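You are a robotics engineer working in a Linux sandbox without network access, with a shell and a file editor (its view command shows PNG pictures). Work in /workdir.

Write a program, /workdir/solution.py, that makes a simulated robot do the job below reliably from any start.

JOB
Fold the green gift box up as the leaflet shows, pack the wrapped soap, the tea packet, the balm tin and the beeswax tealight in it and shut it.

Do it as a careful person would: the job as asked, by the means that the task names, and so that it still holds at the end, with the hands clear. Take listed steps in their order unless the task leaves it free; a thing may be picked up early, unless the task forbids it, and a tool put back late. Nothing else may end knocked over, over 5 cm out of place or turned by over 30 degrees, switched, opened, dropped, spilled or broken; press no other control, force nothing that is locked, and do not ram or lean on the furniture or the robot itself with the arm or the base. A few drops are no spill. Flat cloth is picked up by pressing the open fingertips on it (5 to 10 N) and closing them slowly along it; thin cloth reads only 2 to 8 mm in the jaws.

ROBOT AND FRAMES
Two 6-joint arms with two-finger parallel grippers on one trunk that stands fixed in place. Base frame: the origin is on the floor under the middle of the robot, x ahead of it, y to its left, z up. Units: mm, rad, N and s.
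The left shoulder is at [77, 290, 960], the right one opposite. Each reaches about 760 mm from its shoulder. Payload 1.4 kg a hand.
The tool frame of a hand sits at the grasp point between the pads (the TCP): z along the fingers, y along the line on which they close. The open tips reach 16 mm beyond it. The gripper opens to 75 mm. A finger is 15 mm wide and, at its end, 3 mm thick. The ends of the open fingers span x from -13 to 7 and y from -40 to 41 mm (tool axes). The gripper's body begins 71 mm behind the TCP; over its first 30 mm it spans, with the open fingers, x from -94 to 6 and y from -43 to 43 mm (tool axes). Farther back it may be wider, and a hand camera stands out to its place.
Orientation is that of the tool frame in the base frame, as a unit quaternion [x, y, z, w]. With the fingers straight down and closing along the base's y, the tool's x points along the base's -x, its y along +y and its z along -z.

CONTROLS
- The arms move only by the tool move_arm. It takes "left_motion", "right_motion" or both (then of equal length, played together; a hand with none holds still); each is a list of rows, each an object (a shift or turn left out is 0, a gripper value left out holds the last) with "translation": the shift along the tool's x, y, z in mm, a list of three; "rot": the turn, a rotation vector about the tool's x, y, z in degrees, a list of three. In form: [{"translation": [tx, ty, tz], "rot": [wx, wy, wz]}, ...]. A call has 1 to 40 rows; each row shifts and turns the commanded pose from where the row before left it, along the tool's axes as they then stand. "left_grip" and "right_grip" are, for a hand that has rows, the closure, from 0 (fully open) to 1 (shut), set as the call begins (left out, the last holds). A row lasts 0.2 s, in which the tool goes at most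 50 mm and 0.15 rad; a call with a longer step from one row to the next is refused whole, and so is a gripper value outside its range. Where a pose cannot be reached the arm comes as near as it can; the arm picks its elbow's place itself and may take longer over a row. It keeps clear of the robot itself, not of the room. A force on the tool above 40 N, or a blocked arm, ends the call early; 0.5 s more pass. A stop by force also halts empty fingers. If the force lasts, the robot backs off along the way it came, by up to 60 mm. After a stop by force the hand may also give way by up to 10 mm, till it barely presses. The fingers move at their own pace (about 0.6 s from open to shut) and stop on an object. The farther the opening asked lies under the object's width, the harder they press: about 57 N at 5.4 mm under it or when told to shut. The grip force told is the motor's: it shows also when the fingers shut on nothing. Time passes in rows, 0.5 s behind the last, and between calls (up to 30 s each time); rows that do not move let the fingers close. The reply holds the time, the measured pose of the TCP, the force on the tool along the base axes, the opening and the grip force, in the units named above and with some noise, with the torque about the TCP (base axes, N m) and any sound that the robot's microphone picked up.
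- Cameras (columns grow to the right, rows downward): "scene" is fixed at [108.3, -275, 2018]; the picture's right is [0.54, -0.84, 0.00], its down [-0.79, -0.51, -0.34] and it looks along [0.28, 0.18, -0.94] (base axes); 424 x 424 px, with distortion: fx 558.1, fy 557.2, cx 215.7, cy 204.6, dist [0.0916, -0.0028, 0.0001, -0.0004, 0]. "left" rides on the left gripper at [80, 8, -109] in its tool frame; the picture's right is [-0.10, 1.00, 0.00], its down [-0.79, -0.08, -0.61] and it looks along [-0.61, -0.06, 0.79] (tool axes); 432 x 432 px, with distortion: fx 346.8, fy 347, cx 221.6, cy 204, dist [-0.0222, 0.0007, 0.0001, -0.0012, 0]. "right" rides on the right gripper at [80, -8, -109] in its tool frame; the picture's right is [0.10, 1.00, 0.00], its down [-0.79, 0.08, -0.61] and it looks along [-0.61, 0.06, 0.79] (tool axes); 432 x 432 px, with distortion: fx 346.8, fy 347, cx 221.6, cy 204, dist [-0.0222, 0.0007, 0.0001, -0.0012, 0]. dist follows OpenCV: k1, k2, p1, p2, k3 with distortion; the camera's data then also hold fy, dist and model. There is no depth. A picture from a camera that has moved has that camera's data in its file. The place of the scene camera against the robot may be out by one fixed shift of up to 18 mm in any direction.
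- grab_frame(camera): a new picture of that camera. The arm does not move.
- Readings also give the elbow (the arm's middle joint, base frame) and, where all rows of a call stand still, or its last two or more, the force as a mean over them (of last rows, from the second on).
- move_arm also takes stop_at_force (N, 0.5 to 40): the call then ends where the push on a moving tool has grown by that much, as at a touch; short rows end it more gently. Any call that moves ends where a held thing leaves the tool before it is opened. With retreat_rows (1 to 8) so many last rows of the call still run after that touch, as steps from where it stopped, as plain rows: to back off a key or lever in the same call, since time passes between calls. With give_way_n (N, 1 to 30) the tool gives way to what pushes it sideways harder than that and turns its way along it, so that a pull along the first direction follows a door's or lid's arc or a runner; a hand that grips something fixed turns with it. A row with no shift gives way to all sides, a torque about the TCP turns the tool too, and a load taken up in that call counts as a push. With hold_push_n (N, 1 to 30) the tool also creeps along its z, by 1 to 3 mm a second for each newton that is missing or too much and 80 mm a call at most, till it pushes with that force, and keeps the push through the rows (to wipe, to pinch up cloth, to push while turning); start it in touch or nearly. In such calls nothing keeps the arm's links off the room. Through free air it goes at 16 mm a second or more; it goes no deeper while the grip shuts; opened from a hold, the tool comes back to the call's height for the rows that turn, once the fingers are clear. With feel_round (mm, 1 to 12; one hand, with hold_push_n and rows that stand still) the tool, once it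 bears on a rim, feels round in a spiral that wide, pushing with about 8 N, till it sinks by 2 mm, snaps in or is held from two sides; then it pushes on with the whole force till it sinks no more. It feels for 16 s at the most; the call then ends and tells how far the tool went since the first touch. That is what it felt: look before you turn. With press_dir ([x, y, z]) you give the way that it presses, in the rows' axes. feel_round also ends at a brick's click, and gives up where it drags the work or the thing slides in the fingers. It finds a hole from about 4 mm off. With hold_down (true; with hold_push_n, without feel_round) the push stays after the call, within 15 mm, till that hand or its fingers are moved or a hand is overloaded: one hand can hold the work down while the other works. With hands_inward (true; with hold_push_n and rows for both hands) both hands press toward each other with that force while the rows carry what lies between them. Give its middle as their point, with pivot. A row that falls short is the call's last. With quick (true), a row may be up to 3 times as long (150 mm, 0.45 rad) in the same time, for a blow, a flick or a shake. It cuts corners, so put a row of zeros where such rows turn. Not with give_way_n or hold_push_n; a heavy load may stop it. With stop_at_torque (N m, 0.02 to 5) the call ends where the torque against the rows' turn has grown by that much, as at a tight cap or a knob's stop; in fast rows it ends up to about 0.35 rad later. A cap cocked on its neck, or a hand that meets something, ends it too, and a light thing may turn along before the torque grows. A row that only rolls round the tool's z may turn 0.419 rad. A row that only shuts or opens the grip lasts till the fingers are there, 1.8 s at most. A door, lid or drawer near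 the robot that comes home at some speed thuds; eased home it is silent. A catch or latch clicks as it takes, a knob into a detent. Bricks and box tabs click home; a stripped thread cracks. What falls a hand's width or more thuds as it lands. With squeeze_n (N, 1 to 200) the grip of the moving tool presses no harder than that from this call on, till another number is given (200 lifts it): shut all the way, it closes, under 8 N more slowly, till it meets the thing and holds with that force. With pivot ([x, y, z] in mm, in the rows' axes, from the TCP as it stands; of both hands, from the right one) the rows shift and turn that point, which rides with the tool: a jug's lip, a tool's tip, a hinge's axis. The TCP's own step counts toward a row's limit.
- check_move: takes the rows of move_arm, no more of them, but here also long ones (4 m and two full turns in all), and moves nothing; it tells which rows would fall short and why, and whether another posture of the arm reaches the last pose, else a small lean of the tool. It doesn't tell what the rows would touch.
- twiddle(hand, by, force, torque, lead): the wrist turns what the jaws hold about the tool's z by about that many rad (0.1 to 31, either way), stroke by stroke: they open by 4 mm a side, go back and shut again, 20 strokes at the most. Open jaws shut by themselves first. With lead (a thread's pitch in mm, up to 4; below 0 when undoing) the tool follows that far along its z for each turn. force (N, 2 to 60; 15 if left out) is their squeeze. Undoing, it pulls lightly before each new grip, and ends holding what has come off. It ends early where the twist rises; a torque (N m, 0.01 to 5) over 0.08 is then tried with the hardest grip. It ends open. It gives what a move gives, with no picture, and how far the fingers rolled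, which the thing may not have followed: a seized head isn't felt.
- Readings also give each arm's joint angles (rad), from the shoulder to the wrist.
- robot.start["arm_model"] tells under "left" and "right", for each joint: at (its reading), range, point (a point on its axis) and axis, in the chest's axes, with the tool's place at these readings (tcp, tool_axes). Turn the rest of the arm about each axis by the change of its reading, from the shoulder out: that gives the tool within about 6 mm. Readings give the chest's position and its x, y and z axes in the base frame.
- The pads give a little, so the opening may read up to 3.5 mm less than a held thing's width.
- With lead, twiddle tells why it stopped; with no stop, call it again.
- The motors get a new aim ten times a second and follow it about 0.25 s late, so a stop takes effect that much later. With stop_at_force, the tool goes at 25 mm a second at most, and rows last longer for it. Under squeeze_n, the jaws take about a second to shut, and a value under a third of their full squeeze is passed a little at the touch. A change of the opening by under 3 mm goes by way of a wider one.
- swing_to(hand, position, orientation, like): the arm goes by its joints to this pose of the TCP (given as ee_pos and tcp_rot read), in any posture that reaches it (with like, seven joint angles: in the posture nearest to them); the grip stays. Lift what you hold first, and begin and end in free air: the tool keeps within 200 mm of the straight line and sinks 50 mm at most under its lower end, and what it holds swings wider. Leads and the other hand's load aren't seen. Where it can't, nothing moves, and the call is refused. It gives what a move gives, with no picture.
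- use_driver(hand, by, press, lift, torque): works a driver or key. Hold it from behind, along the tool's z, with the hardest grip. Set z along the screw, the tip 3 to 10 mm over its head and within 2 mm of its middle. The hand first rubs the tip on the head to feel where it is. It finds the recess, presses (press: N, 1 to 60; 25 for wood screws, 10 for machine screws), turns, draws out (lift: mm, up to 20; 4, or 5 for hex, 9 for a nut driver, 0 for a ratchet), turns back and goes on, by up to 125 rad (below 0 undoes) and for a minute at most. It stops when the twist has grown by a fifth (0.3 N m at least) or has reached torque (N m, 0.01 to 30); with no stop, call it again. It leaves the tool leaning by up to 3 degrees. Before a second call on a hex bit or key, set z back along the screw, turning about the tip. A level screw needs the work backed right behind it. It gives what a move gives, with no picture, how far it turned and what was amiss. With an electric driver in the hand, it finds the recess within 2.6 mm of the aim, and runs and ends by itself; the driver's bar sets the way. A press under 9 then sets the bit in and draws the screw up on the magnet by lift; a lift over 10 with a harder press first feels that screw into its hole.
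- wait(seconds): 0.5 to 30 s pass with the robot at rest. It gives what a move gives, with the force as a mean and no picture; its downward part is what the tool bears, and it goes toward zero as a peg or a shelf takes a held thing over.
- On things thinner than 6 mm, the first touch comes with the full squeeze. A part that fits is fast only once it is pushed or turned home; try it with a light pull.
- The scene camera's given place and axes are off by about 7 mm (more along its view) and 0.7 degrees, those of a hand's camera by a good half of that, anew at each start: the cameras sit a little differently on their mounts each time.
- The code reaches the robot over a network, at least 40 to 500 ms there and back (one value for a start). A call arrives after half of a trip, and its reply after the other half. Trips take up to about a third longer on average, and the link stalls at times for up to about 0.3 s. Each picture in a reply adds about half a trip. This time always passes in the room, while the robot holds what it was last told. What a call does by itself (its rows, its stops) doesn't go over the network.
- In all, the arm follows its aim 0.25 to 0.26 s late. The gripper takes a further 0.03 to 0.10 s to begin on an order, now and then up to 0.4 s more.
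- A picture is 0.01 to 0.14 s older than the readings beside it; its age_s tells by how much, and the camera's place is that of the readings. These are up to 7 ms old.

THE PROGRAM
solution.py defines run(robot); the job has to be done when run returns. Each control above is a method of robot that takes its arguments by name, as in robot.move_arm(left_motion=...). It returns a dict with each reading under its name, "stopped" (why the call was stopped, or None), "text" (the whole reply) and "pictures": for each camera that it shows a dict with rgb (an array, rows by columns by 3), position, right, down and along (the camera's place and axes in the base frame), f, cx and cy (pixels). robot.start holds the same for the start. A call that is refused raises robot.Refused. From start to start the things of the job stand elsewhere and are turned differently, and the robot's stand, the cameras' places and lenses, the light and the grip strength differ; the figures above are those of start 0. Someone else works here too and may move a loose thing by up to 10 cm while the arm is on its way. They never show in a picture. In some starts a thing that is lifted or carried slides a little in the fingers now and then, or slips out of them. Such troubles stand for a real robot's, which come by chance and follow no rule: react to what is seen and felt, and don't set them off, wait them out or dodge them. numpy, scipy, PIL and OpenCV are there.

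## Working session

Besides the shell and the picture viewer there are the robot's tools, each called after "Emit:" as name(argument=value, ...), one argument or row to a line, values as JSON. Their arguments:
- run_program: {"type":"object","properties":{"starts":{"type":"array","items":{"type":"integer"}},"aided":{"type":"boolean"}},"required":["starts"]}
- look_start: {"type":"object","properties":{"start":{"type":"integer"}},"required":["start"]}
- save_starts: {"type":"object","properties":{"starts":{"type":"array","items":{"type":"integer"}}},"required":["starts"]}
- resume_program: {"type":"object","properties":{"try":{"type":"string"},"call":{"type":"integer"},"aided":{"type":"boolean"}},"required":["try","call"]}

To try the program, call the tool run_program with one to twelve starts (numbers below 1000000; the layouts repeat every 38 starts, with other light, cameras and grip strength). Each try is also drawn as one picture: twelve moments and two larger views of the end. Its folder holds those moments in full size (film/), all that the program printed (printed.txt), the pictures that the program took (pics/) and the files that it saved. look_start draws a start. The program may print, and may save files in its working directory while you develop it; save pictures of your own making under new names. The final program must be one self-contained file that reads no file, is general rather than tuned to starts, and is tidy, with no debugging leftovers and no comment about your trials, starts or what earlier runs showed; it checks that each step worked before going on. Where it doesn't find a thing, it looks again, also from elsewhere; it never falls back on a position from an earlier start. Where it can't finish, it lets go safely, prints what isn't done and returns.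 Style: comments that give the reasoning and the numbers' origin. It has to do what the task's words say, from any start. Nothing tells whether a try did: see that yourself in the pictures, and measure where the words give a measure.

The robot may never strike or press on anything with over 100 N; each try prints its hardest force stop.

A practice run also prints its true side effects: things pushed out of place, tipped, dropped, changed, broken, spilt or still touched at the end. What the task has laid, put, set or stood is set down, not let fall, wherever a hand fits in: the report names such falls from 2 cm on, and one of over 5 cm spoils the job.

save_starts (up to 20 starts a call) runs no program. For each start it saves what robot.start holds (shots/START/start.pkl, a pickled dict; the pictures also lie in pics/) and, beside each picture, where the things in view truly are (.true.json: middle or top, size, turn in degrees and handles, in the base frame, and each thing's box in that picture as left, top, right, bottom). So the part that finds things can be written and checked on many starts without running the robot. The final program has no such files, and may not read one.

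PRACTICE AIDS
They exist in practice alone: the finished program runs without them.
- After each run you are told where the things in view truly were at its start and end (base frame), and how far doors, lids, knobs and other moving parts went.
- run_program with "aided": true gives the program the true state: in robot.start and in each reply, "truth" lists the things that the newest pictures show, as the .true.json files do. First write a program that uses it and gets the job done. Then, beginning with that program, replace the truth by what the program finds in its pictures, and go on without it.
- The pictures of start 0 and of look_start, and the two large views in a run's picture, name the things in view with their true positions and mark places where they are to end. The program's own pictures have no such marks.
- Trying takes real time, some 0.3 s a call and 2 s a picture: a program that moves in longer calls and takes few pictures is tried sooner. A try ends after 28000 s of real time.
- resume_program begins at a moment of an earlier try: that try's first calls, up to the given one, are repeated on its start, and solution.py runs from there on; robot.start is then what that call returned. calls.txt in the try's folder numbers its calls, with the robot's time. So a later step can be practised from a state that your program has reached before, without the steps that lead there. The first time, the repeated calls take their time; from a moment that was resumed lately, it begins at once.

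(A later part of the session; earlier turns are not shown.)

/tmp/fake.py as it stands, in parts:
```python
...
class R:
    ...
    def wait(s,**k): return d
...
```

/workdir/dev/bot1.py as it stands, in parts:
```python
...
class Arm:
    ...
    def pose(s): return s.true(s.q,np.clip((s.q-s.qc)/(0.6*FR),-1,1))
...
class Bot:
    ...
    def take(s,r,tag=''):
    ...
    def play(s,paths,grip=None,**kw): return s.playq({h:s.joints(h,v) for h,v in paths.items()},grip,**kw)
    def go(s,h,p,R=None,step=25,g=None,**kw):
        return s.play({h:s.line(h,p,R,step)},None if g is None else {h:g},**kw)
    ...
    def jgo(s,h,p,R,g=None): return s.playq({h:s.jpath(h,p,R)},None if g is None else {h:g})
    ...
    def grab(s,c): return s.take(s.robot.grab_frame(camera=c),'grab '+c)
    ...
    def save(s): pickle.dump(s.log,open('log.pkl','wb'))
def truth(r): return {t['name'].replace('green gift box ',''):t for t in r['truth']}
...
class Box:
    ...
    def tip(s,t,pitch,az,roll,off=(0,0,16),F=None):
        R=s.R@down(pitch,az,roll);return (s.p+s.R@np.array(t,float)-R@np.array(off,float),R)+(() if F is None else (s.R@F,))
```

Emit:
run_program(
  starts=[19],
  aided=true,
)

```text
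start 19: the program ran to its end; ended at 100 s after 41 calls; force stops 0; side effects: sampler is still touched; picture: runs/011_start19/film.png
truly, at the start (base frame, mm): green gift box middle [396.0, -121.0, 731.0], turned 9.0 degrees; wrapped soap middle [287.0, 224.0, 739.0], turned -91.0 degrees; green gift box inside top [395.0, -120.0, 733.0], turned 9.0 degrees; tea packet middle [340.0, 333.0, 739.0], turned -2.0 degrees; balm tin middle [415.0, 407.0, 739.0], turned -110.0 degrees; beeswax tealight middle [462.0, 180.0, 738.0], turned -125.0 degrees; green gift box left back ear middle [272.0, -47.0, 731.0], turned to 0.0 degrees (shut 90.0, open 0.0); green gift box left lid wing middle [268.0, 46.0, 731.0], turned to 0.0 degrees (shut 90.0, open 0.0); green gift box lid flap middle [354.0, 142.0, 731.0], turned to 0.0 degrees (shut 90.0, open 0.0); green gift box back wall middle [381.0, -29.0, 731.0], turned to -0.0 degrees (shut 90.0, open 0.0); green gift box lid middle [367.0, 59.0, 731.0], turned to -0.0 degrees (shut 90.0, open 0.0); green gift box left side middle [286.0, -139.0, 731.0], turned to 0.0 degrees (shut 90.0, open 0.0); green gift box right lid wing middle [466.0, 77.0, 731.0], turned to 0.0 degrees (shut 90.0, open 0.0); green gift box left front ear middle [301.0, -232.0, 731.0], turned to -0.0 degrees (shut 90.0, open 0.0); green gift box right back ear middle [491.0, -12.0, 731.0], turned to 0.0 degrees (shut 90.0, open 0.0); mould tube middle [302.0, 520.0, 772.0], turned -90.0 degrees
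truly, at the end (base frame, mm): green gift box middle [396.0, -122.0, 731.0], turned 9.0 degrees; wrapped soap middle [287.0, 224.0, 739.0], turned -91.0 degrees; green gift box inside top [396.0, -121.0, 733.0], turned 9.0 degrees; tea packet middle [340.0, 333.0, 739.0], turned -2.0 degrees; green gift box left side middle [286.0, -140.0, 732.0], turned to 0.1 degrees (shut 90.0, open 0.0); green gift box back wall middle [382.0, -30.0, 731.0], turned to 0.1 degrees (shut 90.0, open 0.0); green gift box left front ear middle [301.0, -233.0, 732.0], turned to -0.0 degrees (shut 90.0, open 0.0); green gift box right back ear middle [491.0, -13.0, 732.0], turned to 0.2 degrees (shut 90.0, open 0.0); green gift box right side middle [506.0, -105.0, 732.0], turned to 0.1 degrees (shut 90.0, open 0.0); green gift box left back ear middle [272.0, -47.0, 732.0], turned to 0.1 degrees (shut 90.0, open 0.0); green gift box lid middle [368.0, 58.0, 732.0], turned to -0.1 degrees (shut 90.0, open 0.0); green gift box right lid wing middle [467.0, 76.0, 732.0], turned to 0.0 degrees (shut 90.0, open 0.0); green gift box front wall middle [411.0, -215.0, 732.0], turned to -0.0 degrees (shut 90.0, open 0.0); green gift box wall top middle [415.0, -243.0, 732.0], turned to -0.0 degrees (shut 90.0, open 0.0); green gift box left lid wing middle [268.0, 45.0, 732.0], turned to -0.0 degrees (shut 90.0, open 0.0); green gift box right front ear middle [520.0, -199.0, 732.0], turned to -0.0 degrees (shut 90.0, open 0.0)
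truly, parts that move: green gift box left back ear turns from 90 (shut) to 0 (open) degrees: 0 at the start, 0 to 0.1 on the way, 0.1 at the end; green gift box left lid wing turns from 90 (shut) to 0 (open) degrees: 0 at the start, 0 to 0 on the way, -0 at the end; green gift box lid flap turns from 90 (shut) to 0 (open) degrees: 0 at the start, 0 to 0 on the way, 0 at the end; green gift box back wall turns from 90 (shut) to 0 (open) degrees: -0 at the start, -0 to 0.1 on the way, 0.1 at the end; green gift box lid turns from 90 (shut) to 0 (open) degrees: -0 at the start, -0.1 to -0 on the way, -0.1 at the end; green gift box left side turns from 90 (shut) to 0 (open) degrees: 0 at the start, 0 to 0.1 on the way, 0.1 at the end; green gift box right lid wing turns from 90 (shut) to 0 (open) degrees: 0 at the start, 0 to 0 on the way, 0 at the end; green gift box left front ear turns from 90 (shut) to 0 (open) degrees: -0 at the start, -0 to -0 on the way, -0 at the end
5 hold l p [29.7 57.1  6.2] err [-0.4  2.2  3.1] dq [  -9 -109  -43  -35   -7    6] F [-2.1, 4.1, 17.4] 0.0
8 over [-153.9  -24.1    5.6] [  9 -18 -10  41  -8   6] [0.0, -0.0, 0.1] [396.0, -122.0, 731.0] 0
9 down [-148.3  -22.8   -0.9] [  4 -28 -11  29  -8   0] [0.0, -0.0, 0.1] [396.0, -122.0, 731.0] 0
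10 push [-135.   -20.6    0.6] [ 14  -8  40 109 -30  -9] [-0.0, -0.0, 0.1] [396.0, -122.0, 731.0] 0
11 22 [-102.2  -17.2   26.4] [  6  21  14 -16 -12   0] [0.0, -0.0, 0.1] [396.0, -122.0, 731.0] 0
12 50 [-104.9  -21.9   41.6] [  5  17  24 -21  -7  15] [0.0, -0.0, 0.1] [396.0, -122.0, 731.0] 0
13 60 [-105.   -24.    24.9] [  8 -16  16  16   4  15] [0.0, -0.0, 0.1] [396.0, -122.0, 731.0] 0
14 75 [-98.7 -24.3  28.3] [  8 -16  18 -13   3  11] [0.0, -0.0, 0.1] [396.0, -122.0, 731.0] 0
15 90 [-90.2 -23.6  29.9] [ 10 -14  17 -14   3  13] [0.0, -0.0, 0.1] [396.0, -122.0, 731.0] 0
17 90 [-90.7 -23.7  30.9] [  9 -16  14  -8   4  22] [0.0, -0.0, 0.1] [396.0, -122.0, 731.0] 0
18 rel [-142.   -27.    13.3] [-13  22 -13  39   7 -26] [0.0, -0.0, 0.1] [396.0, -122.0, 731.0] 0
19 wait [-136.2  -25.1   13.7] [-11  19 -10  13   7 -18] [0.0, -0.0, 0.1] [396.0, -122.0, 731.0] 0
22 110 [-78.4 -23.9  30.4] [  8 -16  15 -12   3  15] [0.0, -0.0, 0.1] [396.0, -122.0, 731.0] 0
23 held [-78.3 -24.2  29.6] [  7 -12  13 -12   3  15] [0.0, -0.0, 0.1] [396.0, -122.0, 731.0] 0
24 rel [-142.1  -26.6   13.3] [-11  22 -13  39   8 -23] [0.0, -0.0, 0.1] [396.0, -122.0, 731.0] 0
25 wait [-136.4  -24.2   14.1] [ -9  19 -12  16   6 -19] [0.0, -0.0, 0.1] [396.0, -122.0, 731.0] 0
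29 130 [-70.6 -23.3  25.8] [ 11 -16  14  -2   3  17] [0.1, -0.0, 0.1] [396.0, -122.0, 731.0] 0
30 rel [-141.2  -25.4   13. ] [ -9  27 -19  41   6 -21] [0.1, -0.0, 0.1] [396.0, -122.0, 731.0] 0
31 wait [-136.2  -24.    14. ] [ -8  22 -17  22   6 -16] [0.1, -0.0, 0.1] [396.0, -122.0, 731.0] 0
36 150 [-58.7 -22.4  19.1] [ 11 -15   7  28   2  17] [0.1, -0.0, 0.1] [396.0, -122.0, 731.0] 0
37 rel [-140.2  -24.5   12.8] [ -6  31 -24  42   7 -18] [0.1, -0.0, 0.1] [396.0, -122.0, 731.0] 0
38 wait [-135.6  -21.6   13.6] [ -2  24 -17  15   7 -11] [0.1, -0.0, 0.1] [396.0, -122.0, 731.0] 0
```

```bash
cd /workdir; ls; ls dev runs; cat dev/kin.py dev/cam.py dev/bot1.py
```

```text
__pycache__
dev
mk.sh
mont.py
pics
runs
shots
solution.py
start0
txt.py
dev:
bot0.py
bot1.py
cal0.py
cam.py
e1.py
e2.py
e3.py
e4.py
e5.py
fit0.py
kin.py
off.py

runs:
003_start0
004_start19
005_start19
005_start30
005_start4
006_start19
007_start19
008_start19
009_start19
010_start19
011_start19
import numpy as np
from scipy.spatial.transform import Rotation as Rot

def unit(v):
    v=np.asarray(v,float); return v/np.linalg.norm(v)
def rotv(v):
    v=np.asarray(v,float); a=np.linalg.norm(v)
    if a<1e-12: return np.eye(3)
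    x,y,z=v/a
    K=np.array([[0,-z,y],[z,0,-x],[-y,x,0]])
    return np.eye(3)+np.sin(a)*K+(1-np.cos(a))*K@K
def Rx(a): return rotv([a,0,0])
def Ry(a): return rotv([0,a,0])
def Rz(a): return rotv([0,0,a])
def logR(R): return Rot.from_matrix(R).as_rotvec()
def ortho(M):
    u,_,v=np.linalg.svd(M); return u@v
def tool_R(z,x):
    z=unit(z);x=np.array(x,float);x=unit(x-z*(x@z))
    return np.column_stack([x,np.cross(z,x),z])
D=np.pi/180
JI=[0,1,3,4,5,6]
SIDE={'left':1.0,'right':-1.0}
QMIN=np.array([-2.583,-1.536,0.24,-1.536,0.035,-2.059]);QMAX=np.array([3.019,2.059,3.054,1.536,3.107,2.059])
L1,L2,A2=264.0,np.hypot(245,60),np.arctan2(245,60)-np.pi/2
def fk(hand,q,full=False):
    s=SIDE[hand]
    b=np.array([60,300*s,960.]);R0=Rz(-s*q[0]);y=R0[:,1]
    d=lambda a:R0@np.array([np.sin(a),0,np.cos(a)])
    p1=b+20*R0[:,0];p2=p1+L1*d(q[1]);p3=p2+L2*d(q[1]+q[2]+A2)
    a=q[1]+q[2]+q[3];w=p3+74*d(a)
    R=R0@Ry(a);ax5=-s*R[:,0]
    R=R@Rx(-s*(q[4]-np.pi/2));ax6=-s*R[:,2]
    R=R@Rz(-s*q[5])
    p=w+R@[44,0,166.3]
    if full: return p,R,np.array([b,p1,p2,p3,w,w]),np.array([[0,0,-s],y,y,y,ax5,ax6])
    return p,R
def jac(hand,q):
    p,R,P,A=fk(hand,q,True)
    return np.vstack([np.cross(A,p-P).T,A.T])
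def ik(hand,p,R):
    """returns q, margin (rad; negative when out of reach)"""
    s=SIDE[hand]
    w=np.asarray(p)-R@[44,0,166.3]-[60,300*s,960.]
    yaw=np.arctan2(w[1],w[0]);M=Rz(-yaw)@R
    z=M[:,2];e=np.arcsin(np.clip(-z[1],-1,1));a=np.arctan2(z[0],z[2])%(2*np.pi)
    N=Rx(-e)@Ry(-a)@M;roll=np.arctan2(N[1,0],N[0,0])
    r=np.hypot(w[0],w[1])-20-74*np.sin(a);h=w[2]-74*np.cos(a)
    L=np.hypot(r,h);c=(L*L-L1*L1-L2*L2)/(2*L1*L2)
    el=np.arccos(np.clip(c,-1,1))
    q1=np.arctan2(r,h)-np.arctan2(L2*np.sin(el),L1+L2*np.cos(el))
    q=np.array([-s*yaw,q1,el-A2,a-q1-el+A2,np.pi/2-s*e,-s*roll])
    m=min((q-QMIN).min(),(QMAX-q).min())
    if c>1: m=min(m,(L1+L2-L)/100)
    return q,m
import cv2
class Cam:
    def __init__(s,pic):
        s.rgb=pic.get('rgb'); s.p=np.array(pic['position'],float)
        s.R=ortho(np.column_stack([pic['right'],pic['down'],pic['along']]))
        s.f=np.array([pic['f'],pic.get('fy',pic['f'])]); s.c=np.array([pic['cx'],pic['cy']])
        s.dist=np.array(pic.get('dist',[0]*5),float)
    def px_cam(s,X):
        z=np.maximum(X[...,2],1e-3); x=X[...,0]/z; y=X[...,1]/z
        k1,k2,p1,p2,k3=s.dist; r2=np.minimum(x*x+y*y,2.0); g=1+r2*(k1+r2*(k2+r2*k3))
        return np.stack([x*g+2*p1*x*y+p2*(r2+2*x*x),y*g+p1*(r2+2*y*y)+2*p2*x*y],-1)*s.f+s.c
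    def px(s,P): return s.px_cam((np.asarray(P,float)-s.p)@s.R)
    def ray(s,uv):
        uv=np.asarray(uv,float)
        K=np.array([[s.f[0],0,s.c[0]],[0,s.f[1],s.c[1]],[0,0,1]])
        n=cv2.undistortPoints(uv.reshape(-1,1,2),K,s.dist).reshape(uv.shape)
        return np.concatenate([n,np.ones(uv.shape[:-1]+(1,))],-1)@s.R.T
    def on_plane(s,uv,z):
        d=s.ray(uv); return s.p+d*((z-s.p[2])/d[...,2:3])
import pickle,time
np.set_printoptions(precision=1,suppress=True,linewidth=200)
HANDS=('left','right')
SAG=np.array([0,.04,0,.3,.2,0])*D;BL=np.array([.24,.08,.05,.05,.08,.09])*D;FR=np.array([8,22,18,15,16,16])*1e-3
KP=np.array([80,80,80,10,10,10.])
CAMP={'right':np.array([80,-8,-109.]),'left':np.array([80,8,-109.])}
def grav(h,q):
    p,R,P,A=fk(h,q,True)
    ms=[(1.47,(P[1]+P[2])/2,1),(0.98,(P[2]+P[3])/2,2),(0.47,(P[3]+P[4])/2,3),(0.4,P[4]+R[:,2]*20,4),(0.75,P[4]+R@[5,0,80],5)]
    return np.array([sum(m*9.81e-3*((c[0]-P[j][0])*A[j][1]-(c[1]-P[j][1])*A[j][0]) for m,c,k in ms if k>=j) for j in range(6)])
class Arm:
    def __init__(s,h,r,cal=None):
        s.h=h;s.off=np.zeros(6);s.base=np.zeros(6);s.cam=np.zeros(6)
        if cal: s.off,s.base,s.cam=[np.array(cal[k]) for k in('off','base','cam')]
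        s.o=np.array([60,300*SIDE[h],960.]);s.read(r);s.qc=s.q.copy();s.qd=s.q.copy();s.dir=np.zeros(6);s.lag=np.zeros(6);s.bias=np.zeros(6)
    def read(s,r):
        p=np.array(r[s.h+'_ee_pos']);R=Rot.from_quat(r[s.h+'_tcp_rot']).as_matrix()
        q=np.array(r[s.h+'_joint angles'])[JI];s.q=q;s.pr=p;s.Rr=R
    def true(s,q,lag=0):
        p,R=fk(s.h,q+s.off+SAG*grav(s.h,q)+BL*lag);B=rotv(s.base[3:])
        return s.o+B@(p-s.o)+s.base[:3],B@R
    def motor(s,p,R):
        B=rotv(s.base[3:]);q,m=ik(s.h,s.o+(np.asarray(p,float)-s.o-s.base[:3])@B,B.T@R)
        q=q-s.off-SAG*grav(s.h,q)
        return q,min(m,(q-QMIN).min(),(QMAX-q).min())
    def pose(s): return s.true(s.q,np.clip((s.q-s.qc)/(0.6*FR),-1,1))
    def aim(s): return s.true(s.qd)
    def rows(s,qs,ff=1.0):
        out=[]
        for qd in qs:
            push=qd[6:] if len(qd)>6 else np.zeros(6);qd=qd[:6]
            s.dir=np.clip(s.dir+(qd-s.qd)/0.002,-1,1);s.qd=qd
            qc=np.clip(qd+(FR+BL)*s.dir*ff+s.bias+push,QMIN+0.03,QMAX-0.03)
            p0,R0=fk(s.h,s.qc);p,R=fk(s.h,qc);w=logR(R0.T@R)
            f=max(1,np.linalg.norm(p-p0)/49,np.linalg.norm(w)/0.147)
            if f>1: qc=s.qc+(qc-s.qc)/f*0.98;p,R=fk(s.h,qc);w=logR(R0.T@R)
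            out.append({'translation':(R0.T@(p-p0)).tolist(),'rot':(w/D).tolist()});s.qc=qc
        return out
class Bot:
    def __init__(s,robot,start=None):
        s.robot=robot; s.r=robot.start; s.log=[];s.n=0
        s.arm={h:Arm(h,s.r,CAL.get((start,h))) for h in HANDS}
    def take(s,r,tag=''):
        s.n+=1
        if 'left_ee_pos' in r:
            s.r=r
            for a in s.arm.values(): a.read(r)
            if r['stopped']: print('STOPPED',r['stopped'])
        s.last=r
        s.log.append(dict(tag=tag,r={k:v for k,v in r.items() if k!='pictures'},pics=r.get('pictures'),qc={h:a.qc for h,a in s.arm.items()},pose={h:a.pose() for h,a in s.arm.items()}))
        return r
    def line(s,h,p,R=None,step=25,n=None,start=None):
        p0,R0=start or s.arm[h].aim();R=R0 if R is None else R;p=np.array(p,float);w=logR(R0.T@R)
        n=n or int(max(1,np.ceil(np.linalg.norm(p-p0)/step),np.ceil(np.linalg.norm(w)/0.1)))
        return [(p0+(p-p0)*k/n,R0@rotv(w*k/n)) for k in range(1,n+1)]
    def joints(s,h,poses):
        out=[]
        for p,R,*F in poses:
            q,m=s.arm[h].motor(p,R)
            if F:
                J=jac(h,q);F=np.array(F[0],float)
                q=np.r_[q,(J[:3].T@F+J[3:].T@np.cross(R[:,2]*16,F))/1000/KP]
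            if m<0.04: print('REACH',h,p,m,q*10);raise SystemExit
            out.append(q)
        return out
    def playq(s,paths,grip=None,ff=1.0,**kw):
        n=max(len(v) for v in paths.values());paths={h:v+[v[-1]]*(n-len(v)) for h,v in paths.items()}
        for i in range(0,n,40):
            a={h+'_motion':s.arm[h].rows(v[i:i+40],ff) for h,v in paths.items()}
            for h,g in (grip or {}).items(): a[h+'_grip']=g
            r=s.take(s.robot.move_arm(**a,**kw),'move')
            if 'out of reach' in r['text']:
                print([x for x in r['text'].split('\n') if 'out of reach' in x]);s.save();raise SystemExit
        return r
    def play(s,paths,grip=None,**kw): return s.playq({h:s.joints(h,v) for h,v in paths.items()},grip,**kw)
    def go(s,h,p,R=None,step=25,g=None,**kw):
        return s.play({h:s.line(h,p,R,step)},None if g is None else {h:g},**kw)
    def jpath(s,h,p,R):
        q0=s.arm[h].qd;q1=s.joints(h,[(p,R)])[0]
        K=np.linspace(0,1,9);F=[fk(h,q0+(q1-q0)*k) for k in K]
        n=max(max(np.linalg.norm(a[0]-b[0])/40,np.linalg.norm(logR(a[1].T@b[1]))/0.125) for a,b in zip(F,F[1:]))*8
        n=int(np.ceil(n+1e-6));return [q0+(q1-q0)*k/(n+.4) for k in range(1,n+1)]+[q0+(q1-q0)*(n+.3)/(n+.4),q1]
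    def jgo(s,h,p,R,g=None): return s.playq({h:s.jpath(h,p,R)},None if g is None else {h:g})
    def grip(s,h,g,n=3,**kw): return s.playq({h:[s.arm[h].qd]*n},{h:g},**kw)
    def grab(s,c): return s.take(s.robot.grab_frame(camera=c),'grab '+c)
    def rep(s,h,tag='',B=None):
        a=s.arm[h];p,R=a.pose();pc,Rc=a.aim();e=p-pc
        if B is not None: p=(p+R[:,2]*16-B[0])@B[1];e=e@B[1]
        print(s.n,tag,h[0],'p',p,'err',e,'dq',np.round(1000*(a.q-a.qc)).astype(int),'F',s.r[h+'_force'],s.r[h+'_opening'])
    def hinges(s,tag=''):
        T=truth(s.last);b=T.get('green gift box')
        print('   ',tag,b and (b['centre'],b['yaw'],b['tilt']),{''.join(w[0] for w in k.split()) if ' ' in k else k:v['now'] for k,v in sorted(T.items()) if abs(v.get('now',0))>0.5})
    def save(s): pickle.dump(s.log,open('log.pkl','wb'))
def truth(r): return {t['name'].replace('green gift box ',''):t for t in r['truth']}
def down(pitch=0,yaw=0,roll=0):
    return Rz(yaw*D)@Ry(np.pi-pitch*D)@Rz(roll*D)
def look(h,tgt,dist,az,el,roll=0):
    """camera looks at tgt from direction az/el"""
    d=np.array([np.cos(el*D)*np.cos(az*D),np.cos(el*D)*np.sin(az*D),-np.sin(el*D)])
    R=tool_R(d,[0,0,-1] if el<80 else [-np.cos(az*D),-np.sin(az*D),0])@Rz(roll*D)@Ry(27*D)
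    return np.array(tgt)-d*dist-R@CAMP[h],R
class Box:
    def __init__(s,p,yaw): s.p=np.array([p[0],p[1],730.]);s.yaw=yaw;s.R=Rz(yaw*D)
    def __getitem__(s,i): return (s.p,s.R)[i]
    def tip(s,t,pitch,az,roll,off=(0,0,16),F=None):
        R=s.R@down(pitch,az,roll);return (s.p+s.R@np.array(t,float)-R@np.array(off,float),R)+(() if F is None else (s.R@F,))
```

```bash
cd /workdir; cat dev/e5.py dev/cal0.py dev/fit0.py dev/off.py; cat /tmp/fake.py; cat mk.sh txt.py mont.py
```

```text
def run(robot):
    b=Bot(robot,19);B=Box([396,-121],9.1)
    H=lambda z,F=None:B.tip([30,55,z],25,-80,0,F=F)
    W=lambda x,z,F=None,pit=0:B.tip([x,-20,z],pit,0,90,F=F)
    b.jgo('right',*W(-150,70),g=1);b.jgo('left',*H(60),g=1)
    b.go('left',*H(15));b.go('left',*H(4),step=3);b.play({'left':[H(3,[0,0,-f]) for f in(3,6,9,12)]});b.rep('left','hold',B)
    b.grab('left');b.grab('right')
    def rep(t):
        a=b.arm['right'];p,R=a.pose();T=truth(b.last);x=T.get('green gift box',{})
        print(b.n,t,(p+R[:,2]*16-B.p)@B.R,np.round(1000*(a.q-a.qc)).astype(int),[T.get(k,{}).get('now') for k in('left side','left front ear','left back ear')],x.get('centre'),x.get('tilt'))
    arc=lambda th,r:(-86.4-r*np.cos(th*D),r*np.sin(th*D))
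    def lift(th0,th1,f):
        b.play({'right':[W(*arc(t,52),F=[f*np.cos(t*D),0,-f*np.sin(t*D)*0.5]) for t in np.arange(th0,th1+1,4)]})
    b.go('right',*W(-144,8));rep('over');b.go('right',*W(-144,-1),step=3);rep('down')
    b.play({'right':[W(-144+6*k,0,[5*k,0,0]) for k in(.25,.5,.75,1)]});rep('push')
    lift(2,22,3.5);rep(22);lift(26,50,2.5);rep(50)
    for th in (60,75,90):
        b.go('right',*W(*arc(th-5,33)),step=4);rep(th)
    for th in (90,110,130,150):
        for t in range(70,th+1,20):
            x,z=arc(t,33);b.go('right',*W(x-4*np.sin(t*D),z-4*np.cos(t*D)),step=5)
        rep(th)
        if th==110: b.take(robot.wait(seconds=5));rep('held')
        b.play({'right':[W(*arc(t,33)) for t in range(th-10,35,-10)]+[W(-135,15)]});rep('rel')
        b.take(robot.wait(seconds=8));rep('wait')
    b.grab('scene');b.grab('left');b.grab('right')
    b.save()
CAL={(19, 'left'): {'off': [-7e-05, -0.01052, -0.00181, -0.07331, 0.01475, -0.00494], 'cam': [1.58176, 3.05451, -3.72848, -0.00324, -0.00713, -0.00148], 'box': [0.0229, 0.00098, -0.00076], 'base': [-20.59874, -0.89427, 4.5405, 0.00529, -0.00079, 0.00111]}, (19, 'right'): {'off': [-0.00181, 0.00679, -0.00821, -0.0783, -0.01767, 0.08864], 'cam': [0.49939, 5.80856, 2.29014, 0.00055, 0.00351, 0.00119], 'box': [0.024, 0.00715, 0.00018], 'base': [-21.58883, -6.43559, -0.41197, -0.01052, -0.01745, -0.00053]}, (4, 'left'): {'off': [-0.00325, -0.01043, -0.006, -0.04221, -0.01513, 0.00015], 'cam': [4.44278, 3.40471, -2.89888, -0.00041, -0.00604, -1e-05], 'box': [0.01308, -0.00241, -0.00045], 'base': [-11.75782, 2.15713, -1.23168, 0.01074, -0.00658, 0.00149]}, (4, 'right'): {'off': [0.00028, -0.01082, 0.00162, 0.01249, 0.00355, 0.0147], 'cam': [-0.67427, 3.9854, 0.4761, -0.00334, -0.0019, -0.00222], 'box': [-0.004, 0.00049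, -5e-05], 'base': [3.58595, -0.44473, -1.31291, -0.00268, -0.00013, -0.0001]}, (30, 'left'): {'off': [0.00236, -0.00843, -0.00127, 0.05103, 0.03088, 0.00997], 'cam': [-0.12401, 1.04635, -2.03788, -0.00252, -0.00279, 0.00054], 'box': [-0.01041, 0.0018, 0.00047], 'base': [9.36961, -1.61903, -4.7608, 0.00192, -0.00762, -0.00243]}, (30, 'right'): {'off': [-0.00131, 0.0067, -0.01498, -0.00325, 0.00899, -0.03199], 'cam': [-2.79766, 4.27023, 5.16592, -0.00148, -0.00358, -0.00254], 'box': [0.00673, -0.00221, 0.00021], 'base': [-6.0522, 1.99137, -3.19963, -0.00358, -0.01391, -0.00051]}}
HALF=[(0,-173.3),(30.5,-173.3),(32,-176),(64,-176),(65.5,-173.3),(82.5,-173.3),(84.7,-126),(91,-125.2),(124.5,-125.2),(134.5,-104.5),(134.5,-67),(136,-66),(136,66),(134.5,67),(134.5,102.5),(125,122),(91,122),(92,128),(107,140),(118,157),(124,169.5),(124,224),(84.5,238.5),(84,246),(77.5,248),(67,287.5),(0,287.5)]
def outline_pts(half,step=4):
    poly=np.array(half+[(-x,y) for x,y in half[-2:0:-1]],float)
    P=[];N=[]
    for a,b in zip(poly,np.roll(poly,-1,0)):
        L=np.linalg.norm(b-a)
        if L<8: continue
        t=(b-a)/L;n=int(L//step)
        for k in range(n):
            P.append(a+(b-a)*(k+.5)/n);N.append([t[1],-t[0]])
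    for s in (1,-1):
        pass
    return np.c_[P,np.zeros(len(P))],np.c_[N,np.zeros(len(P))]
def greenness(rgb):
    f=rgb.astype(np.float32)
    return (f[...,1]-f[...,0])/(f[...,1]+f[...,0]+20)
def samp(im,uv):
    uv=uv.astype(np.float32)
    return cv2.remap(im,uv[...,0],uv[...,1],cv2.INTER_LINEAR,borderMode=cv2.BORDER_REPLICATE)
def fit_flat(c,Rb,pb,P,N,ranges=(40,30,20,12,8,5,4,3,3),dbg=None):
    """adjust box pose (Rb,pb) in the camera's nominal frame"""
    g=greenness(c.rgb);H,W=g.shape
    v=c.rgb.max(-1).astype(np.float32);sat=c.rgb.max(-1).astype(int)-c.rgb.min(-1)
    fing=cv2.dilate(cv2.morphologyEx(((sat<22)&(v<130)&(g<0.08)).astype(np.uint8),cv2.MORPH_OPEN,np.ones((7,7))),np.ones((5,5))).astype(np.float32)
    x=np.zeros(6)
    def X(x,P): return (P@Rb.T+pb-c.p)@rotv(x[3:]).T+c.p+x[:3]
    for rg in ranges:
        uv=c.px(X(x,P));n=c.px(X(x,P+N))-uv
        t=c.px(X(x,P+np.cross(N,[0,0,1])))-uv;t/=np.linalg.norm(t,axis=1)[:,None]
        m=np.c_[t[:,1],-t[:,0]];m*=np.sign((m*n).sum(1))[:,None]
        s=np.arange(-rg-2,rg+2.1,0.5)
        S=uv[:,None]+m[:,None]*s[None,:,None]
        G=samp(g,S);dG=G[:,:-6]-G[:,6:];ss=s[3:-3]
        dG=dG*(G[:,:-6]>0.08)*(G[:,6:]<0.06)*(samp(fing,S)[:,6:]<0.1)
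        dG*=((S>1)&(S<[W-2,H-2])).all(-1)[:,6:]&((S>1)&(S<[W-2,H-2])).all(-1)[:,:-6]
        k=(dG*np.exp(-0.5*(ss/rg)**2)).argmax(1);ar=np.arange(len(k));ok=dG[ar,k]>0.12
        w=np.maximum(dG-0.5*dG[ar,k][:,None],0)*(np.abs(ss[None]-ss[k][:,None])<2.1);off=(w*ss).sum(1)/(w.sum(1)+1e-9)
        tgt=uv+m*off[:,None]
        for it in range(4):
            f=lambda x:((c.px(X(x,P[ok]))-tgt[ok])*m[ok]).sum(1)
            r=f(x);eps=np.array([.1,.1,.1,1e-3,1e-3,1e-3]);J=np.column_stack([(f(x+np.eye(6)[i]*eps[i])-r)/eps[i] for i in range(6)])
            sg=max(0.6,rg/4);w=1/(1+(r/sg)**2)/sg**2/4
            Pi=np.diag(1/np.array([15,15,15,.06,.06,.06])**2)
            A=J.T@(J*w[:,None])+Pi;x-=np.linalg.solve(A,J.T@(w*r)+Pi@x)
    r=f(x);Rd=rotv(x[3:])
    # true camera pose if the box is where it was said to be
    c2=Cam.__new__(Cam);c2.__dict__.update(c.__dict__);c2.R=Rd.T@c.R;c2.p=c.p-Rd.T@x[:3]
    c2.obs=(P[ok][np.abs(r)<1.5]@Rb.T+pb,tgt[ok][np.abs(r)<1.5],m[ok][np.abs(r)<1.5])
    return c2,int((np.abs(r)<1.2).sum()),int(ok.sum()),np.linalg.inv(A)
import sys,json,glob,pickle,os
from PIL import Image
exec(open('/workdir/dev/kin.py').read());exec(open('/workdir/dev/cam.py').read())
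np.set_printoptions(precision=2,suppress=True,linewidth=200)
def loadpic(f):
    d=json.load(open(f.replace('.png','.json')));d['rgb']=np.array(Image.open(f).convert('RGB'));return d
def topview(c,x0=100,x1=900,y0=-700,y1=600,res=2.,z=731):
    xs=np.arange(x1,x0,-res);ys=np.arange(y1,y0,-res)
    P=np.stack(np.broadcast_arrays(xs[:,None],ys[None,:],z),-1)
    uv=c.px(P).astype(np.float32)
    return cv2.remap(c.rgb,uv[...,0],uv[...,1],cv2.INTER_LINEAR)
def grid(ims,cols,out):
    h=max(i.shape[0] for i in ims);w=max(i.shape[1] for i in ims)
    W=np.zeros((h*((len(ims)+cols-1)//cols),w*cols,3),np.uint8)
    for k,i in enumerate(ims): W[(k//cols)*h:(k//cols)*h+i.shape[0],(k%cols)*w:(k%cols)*w+i.shape[1]]=i
    Image.fromarray(W).save(out)
def boxview(c,ctr,yaw,res=0.5,z=733,x=(-150,150),y=(-190,300)):
    ys=np.arange(y[0],y[1],res);xs=np.arange(x[0],x[1],res)
    P=np.stack(np.broadcast_arrays(xs[:,None],ys[None,:],0.),-1)@Rz(yaw).T+[ctr[0],ctr[1],z]
    uv=c.px(P).astype(np.float32)
    return cv2.remap(c.rgb,uv[...,0],uv[...,1],cv2.INTER_CUBIC)
def drawgrid(im,res=0.5,x=(-150,150),y=(-190,300),step=50):
    im=im.copy()
    for v in range(-300,301,step):
        a=int((v-x[0])/res);b=int((v-y[0])/res)
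        if 0<=a<im.shape[0]: im[a,::4]=255;cv2.putText(im,str(v),(0,a),0,0.4,(255,255,0))
        if 0<=b<im.shape[1]: im[::4,b]=255;cv2.putText(im,str(v),(b,10),0,0.4,(255,255,0))
    return im
def boxtruth(i):
    T={}
    for f in glob.glob(f'/workdir/shots/{i}/pics/*.true.json'):
        for t in json.load(open(f))['things']: T[t['name']]=t
    c=np.array(T['green gift box']['centre']);yaw=T['green gift box']['yaw']*D
    for n in('green gift box lid flap',):
        if n in T: d=np.array(T[n]['handles'][0])-c;yaw=np.arctan2(-d[0],d[1])
    return c,yaw
# dry run: checks reach only
import sys,pickle
src=open('/workdir/solution.py').read();G={};exec(src,G)
import numpy as np
st=int(sys.argv[1]);d=pickle.load(open(f'/workdir/shots/{st}/start.pkl','rb'))
import glob,json
d['truth']=[t for f in glob.glob(f'/workdir/shots/{st}/pics/*.true.json') for t in json.load(open(f))['things']]
class R:
    start=d
    def move_arm(s,**k): return d
    def grab_frame(s,**k): return d
    def wait(s,**k): return d
G['Bot'].rep=lambda *a,**k:None;G['Bot'].hinges=lambda *a,**k:None;G['Bot'].save=lambda s:None
G['run'](R())
#!/bin/bash
# usage: mk.sh file...   concatenates dev files into solution.py
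cd /workdir; : > solution.py; for f in "$@"; do cat dev/$f.py >> solution.py; echo >> solution.py; done; python3 -m py_compile solution.py
import pickle,sys,glob,os
d=sys.argv[1] if len(sys.argv)>1 else max(glob.glob('runs/*'),key=os.path.getmtime)
L=pickle.load(open(d+'/log.pkl','rb'));n=0
for i,l in enumerate(L):
    x=[s for s in l['r']['text'].split('\n') if not s.startswith(('t:','left_','right_','chest','left joints allow','right joints allow'))]
    if x and l['tag']=='move' and n<12: print(i+1,x);n+=1
import sys
from PIL import Image, ImageDraw
def mont(files,out,cols=3,scale=1.0,rot=0):
    ims=[]
    for f in files:
        im=Image.open(f).convert('RGB')
        if rot: im=im.rotate(rot)
        im=im.resize((int(im.width*scale),int(im.height*scale)),Image.LANCZOS)
        ImageDraw.Draw(im).text((3,3),'/'.join(f.split('/')[-1:]),fill=(255,255,0))
        ims.append(im)
    w=max(i.width for i in ims);h=max(i.height for i in ims)
    W=Image.new('RGB',(w*min(cols,len(ims)),h*((len(ims)+cols-1)//cols)))
    for k,i in enumerate(ims): W.paste(i,((k%cols)*w,(k//cols)*h))
    W.save(out)
if __name__=='__main__':
    mont(sys.argv[4:],sys.argv[1],int(sys.argv[2]),float(sys.argv[3]))
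```

View /workdir/start0/pics/000_scene.png

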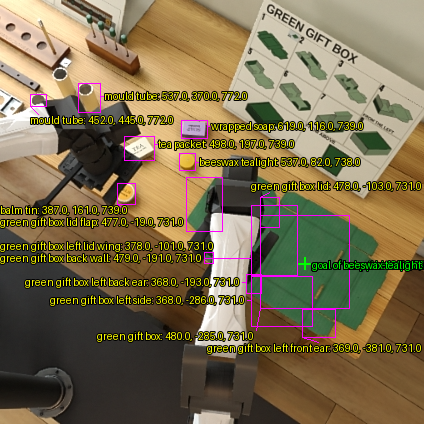

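```bash
cd /workdir; cat dev/e3.py; cat > dev/e6.py <<'E'
def run(robot):
    b=Bot(robot,19);B=Box([396,-121],9.1)
    def rep(h,t,names,off):
        a=b.arm[h];p,R=a.pose();T=truth(b.last);x=T.get('green gift box',{})
        print(b.n,t,(p+R@off-B.p)@B.R,np.round(1000*(a.q-a.qc)).astype(int),[T.get(k,{}).get('now') for k in names],x.get('centre'),x.get('tilt'))
    def fold(h,hinge,az,L,pit,roll,names,overs):
        u=np.array([np.cos(az*D),np.sin(az*D),0]);off=np.array([0,-37.5*np.sign(roll),16])
        W=lambda s,z,f=0:B.tip(np.r_[hinge,z]+u*s,pit,az,roll,off,F=u*f)
        r=lambda t:rep(h,t,names,off)
        b.jgo(h,*W(-L-10,60)[:2],g=0);b.grab(h);b.grab('scene')
        b.go(h,*W(-L-8,8)[:2]);r('over');b.go(h,*W(-L-8,0)[:2],step=3);r('down')
        b.play({h:[W(-L-8+8*k,0,5*k) for k in(.25,.5,.75,1)]});r('push')
        for z in (3,6,10,15):
            b.play({h:[W(-L+z*.2,z-1,4),W(-L+z*.2,z,4)]});r('z%d'%z)
        b.play({h:[W(-L+5+k*2,15,4-k*.4) for k in range(1,11)]});r('in')
        rr=L*.6
        arc=lambda th:(-rr*np.cos(th*D)-3*np.sin(th*D),rr*np.sin(th*D)+3*abs(np.cos(th*D)))
        for th in overs:
            b.play({h:[W(*arc(t)) for t in range(40,th+1,10)]});r(th)
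            if th==110: b.take(robot.wait(seconds=5));r('held')
            b.play({h:[W(*arc(t)) for t in range(th-10,25,-10)]+[W(-L,15)]});r('rel')
            b.take(robot.wait(seconds=8));r('wait')
        b.go(h,*W(-L-5,120)[:2]);r('up')
    def hold(h,x,y,pit,az,roll=0):
        H=lambda z,F=None:B.tip([x,y,z],pit,az,roll,F=F)
        b.jgo(h,*H(80),g=1);b.go(h,*H(15));b.go(h,*H(4),step=3);b.play({h:[H(3,[0,0,-f]) for f in(3,6,9,12)]});b.rep(h,'hold',B)
        return lambda:b.go(h,*H(150))
    up=hold('right',0,170,30,45)
    fold('left',[0,246],-90,41.5,25,-90,('lid flap','lid'),(60,90,110,130,150))
    up()
    b.jgo('right',*B.tip([-140,-60,100],10,0,90))
    up=hold('left',30,55,30,-80)
    fold('right',[-86.4,-30],0,49.6,12,90,('left side','lid flap'),(90,120,150))
    b.grab('scene');b.grab('left');b.grab('right')
    b.save()
E
./mk.sh kin cam cal0 bot1 e6; python3 /tmp/fake.py 19 | grep -A1 REACH
```

```text
def run(robot):
    b=Bot(robot,19)
    b.jgo('right',[430,-330,900],down(20,0));b.rep('right')
    for y in (100,0):
        p,R=look('left',[655,y,900],290,-20,25);b.jgo('left',p,R);b.rep('left');b.grab('left')
    b.jgo('left',[300,200,900],down(0,0));b.rep('left')
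    tp=np.array([440,-130,860.])
    p,R=look('left',tp+[0,0,30],300,-60,0,0);print(p,p+R@CAMP['left'])
    b.jgo('left',p,R);b.rep('left')
    for roll in (0,45,-45,90):
        b.jgo('right',tp,down(0,30,roll));b.rep('right');b.grab('left')
    b.grip('right',1);b.grab('left');b.grab('right')
    b.save()
```

Emit:
run_program(
  starts=[19],
  aided=true,
)

```text
start 19: the program ran to its end; ended at 36 s after 19 calls; force stops 0; side effects: sampler lid is still touched; picture: runs/012_start19/film.png
truly, at the start (base frame, mm): green gift box middle [396.0, -121.0, 731.0], turned 9.0 degrees; wrapped soap middle [287.0, 224.0, 739.0], turned -91.0 degrees; green gift box inside top [395.0, -120.0, 733.0], turned 9.0 degrees; tea packet middle [340.0, 333.0, 739.0], turned -2.0 degrees; balm tin middle [415.0, 407.0, 739.0], turned -110.0 degrees; beeswax tealight middle [462.0, 180.0, 738.0], turned -125.0 degrees; green gift box left back ear middle [272.0, -47.0, 731.0], turned to 0.0 degrees (shut 90.0, open 0.0); green gift box left lid wing middle [268.0, 46.0, 731.0], turned to 0.0 degrees (shut 90.0, open 0.0); green gift box lid flap middle [354.0, 142.0, 731.0], turned to 0.0 degrees (shut 90.0, open 0.0); green gift box back wall middle [381.0, -29.0, 731.0], turned to -0.0 degrees (shut 90.0, open 0.0); green gift box lid middle [367.0, 59.0, 731.0], turned to -0.0 degrees (shut 90.0, open 0.0); green gift box left side middle [286.0, -139.0, 731.0], turned to 0.0 degrees (shut 90.0, open 0.0); green gift box right lid wing middle [466.0, 77.0, 731.0], turned to 0.0 degrees (shut 90.0, open 0.0); green gift box left front ear middle [301.0, -232.0, 731.0], turned to -0.0 degrees (shut 90.0, open 0.0); green gift box right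 back ear middle [491.0, -12.0, 731.0], turned to 0.0 degrees (shut 90.0, open 0.0); mould tube middle [302.0, 520.0, 772.0], turned -90.0 degrees
truly, at the end (base frame, mm): green gift box middle [396.0, -121.0, 732.0], turned 9.0 degrees; wrapped soap middle [287.0, 224.0, 739.0], turned -91.0 degrees; green gift box inside top [396.0, -119.0, 733.0], turned 9.0 degrees; tea packet middle [340.0, 333.0, 739.0], turned -2.0 degrees; beeswax tealight middle [462.0, 180.0, 738.0], turned -125.0 degrees; green gift box lid middle [368.0, 59.0, 731.0], turned to 0.1 degrees (shut 90.0, open 0.0); green gift box lid flap middle [355.0, 142.0, 731.0], turned to 0.1 degrees (shut 90.0, open 0.0); green gift box back wall middle [381.0, -28.0, 731.0], turned to -0.1 degrees (shut 90.0, open 0.0); green gift box left lid wing middle [268.0, 47.0, 731.0], turned to 0.1 degrees (shut 90.0, open 0.0); green gift box right lid wing middle [467.0, 78.0, 731.0], turned to 0.1 degrees (shut 90.0, open 0.0); green gift box left back ear middle [272.0, -46.0, 731.0], turned to 0.0 degrees (shut 90.0, open 0.0); green gift box right back ear middle [491.0, -12.0, 732.0], turned to 0.0 degrees (shut 90.0, open 0.0); green gift box left side middle [286.0, -138.0, 731.0], turned to 0.0 degrees (shut 90.0, open 0.0); green gift box right side middle [506.0, -104.0, 732.0], turned to -0.0 degrees (shut 90.0, open 0.0); green gift box front wall middle [410.0, -214.0, 732.0], turned to 0.0 degrees (shut 90.0, open 0.0); box leaflet middle [638.0, 78.0, 863.0], turned -89.0 degrees
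truly, parts that move: green gift box left back ear turns from 90 (shut) to 0 (open) degrees: 0 at the start, 0 to 0 on the way, 0 at the end; green gift box left lid wing turns from 90 (shut) to 0 (open) degrees: 0 at the start, 0 to 0.1 on the way, 0.1 at the end; green gift box lid flap turns from 90 (shut) to 0 (open) degrees: 0 at the start, 0 to 0.4 on the way, 0.1 at the end; green gift box back wall turns from 90 (shut) to 0 (open) degrees: -0 at the start, -0.1 to -0 on the way, -0.1 at the end; green gift box lid turns from 90 (shut) to 0 (open) degrees: -0 at the start, -0 to 0.1 on the way, 0.1 at the end; green gift box left side turns from 90 (shut) to 0 (open) degrees: 0 at the start, 0 to 0 on the way, 0 at the end; green gift box right lid wing turns from 90 (shut) to 0 (open) degrees: 0 at the start, 0 to 0.1 on the way, 0.1 at the end; green gift box left front ear turns from 90 (shut) to 0 (open) degrees: -0 at the start, -0 to -0 on the way, -0 at the end
4 hold r p [ -1.  167.    4.4] err [-1.1 -3.1  1.3] dq [ -9 -97 -49 -64  -3 -16] F [0.3, -2.1, 20.0] 0.2
8 over [ -7.9 298.5   6.6] [-11 -20  -8  31   2 -14] [0.0, 0.1] [396.0, -121.0, 732.0] 0
9 down [ -3.7 296.8   3.5] [-11 -35 -11  31   2 -13] [0.0, 0.1] [396.0, -121.0, 732.0] 0
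10 push [ -0.1 287.    3.3] [-25 -25  26  73  50 -30] [0.0, 0.1] [396.0, -121.0, 732.0] 0
11 z3 [ -0.4 287.6   2.6] [-23  29  24  25  38 -25] [0.2, 0.1] [396.0, -121.0, 732.0] 0
12 z6 [ -1.1 287.2   3.4] [-22  37  21  26  40 -27] [0.4, 0.1] [396.0, -121.0, 732.0] 0
13 z10 [  1.4 274.8  11.9] [ -6  30  15  10  19 -19] [0.1, 0.1] [396.0, -121.0, 732.0] 0
14 z15 [  1.7 274.7  11.9] [ -8  43  19  -6  18 -22] [0.1, 0.1] [396.0, -121.0, 732.0] 0
15 in [  3.2 275.3  14.4] [-37 -27  26  25  -4 -30] [0.1, 0.1] [396.0, -121.0, 731.0] 0
16 60 [  1.7 277.2  14.4] [-34  35  33 -20  13 -28] [0.1, 0.1] [396.0, -121.0, 732.0] 0
17 rel [ -6.6 296.8   8.3] [ -4  32   5 -22  12  11] [0.1, 0.1] [396.0, -121.0, 732.0] 0
18 wait [ -6.  296.8  10.6] [ -5  23   8 -21   7   0] [0.1, 0.1] [396.0, -121.0, 732.0] 0
['left hand out of reach, approached as far as the arm can: row 4 (row 4: the arm would meet the other arm; short by 4.0 mm and 0.0 rad)']
```

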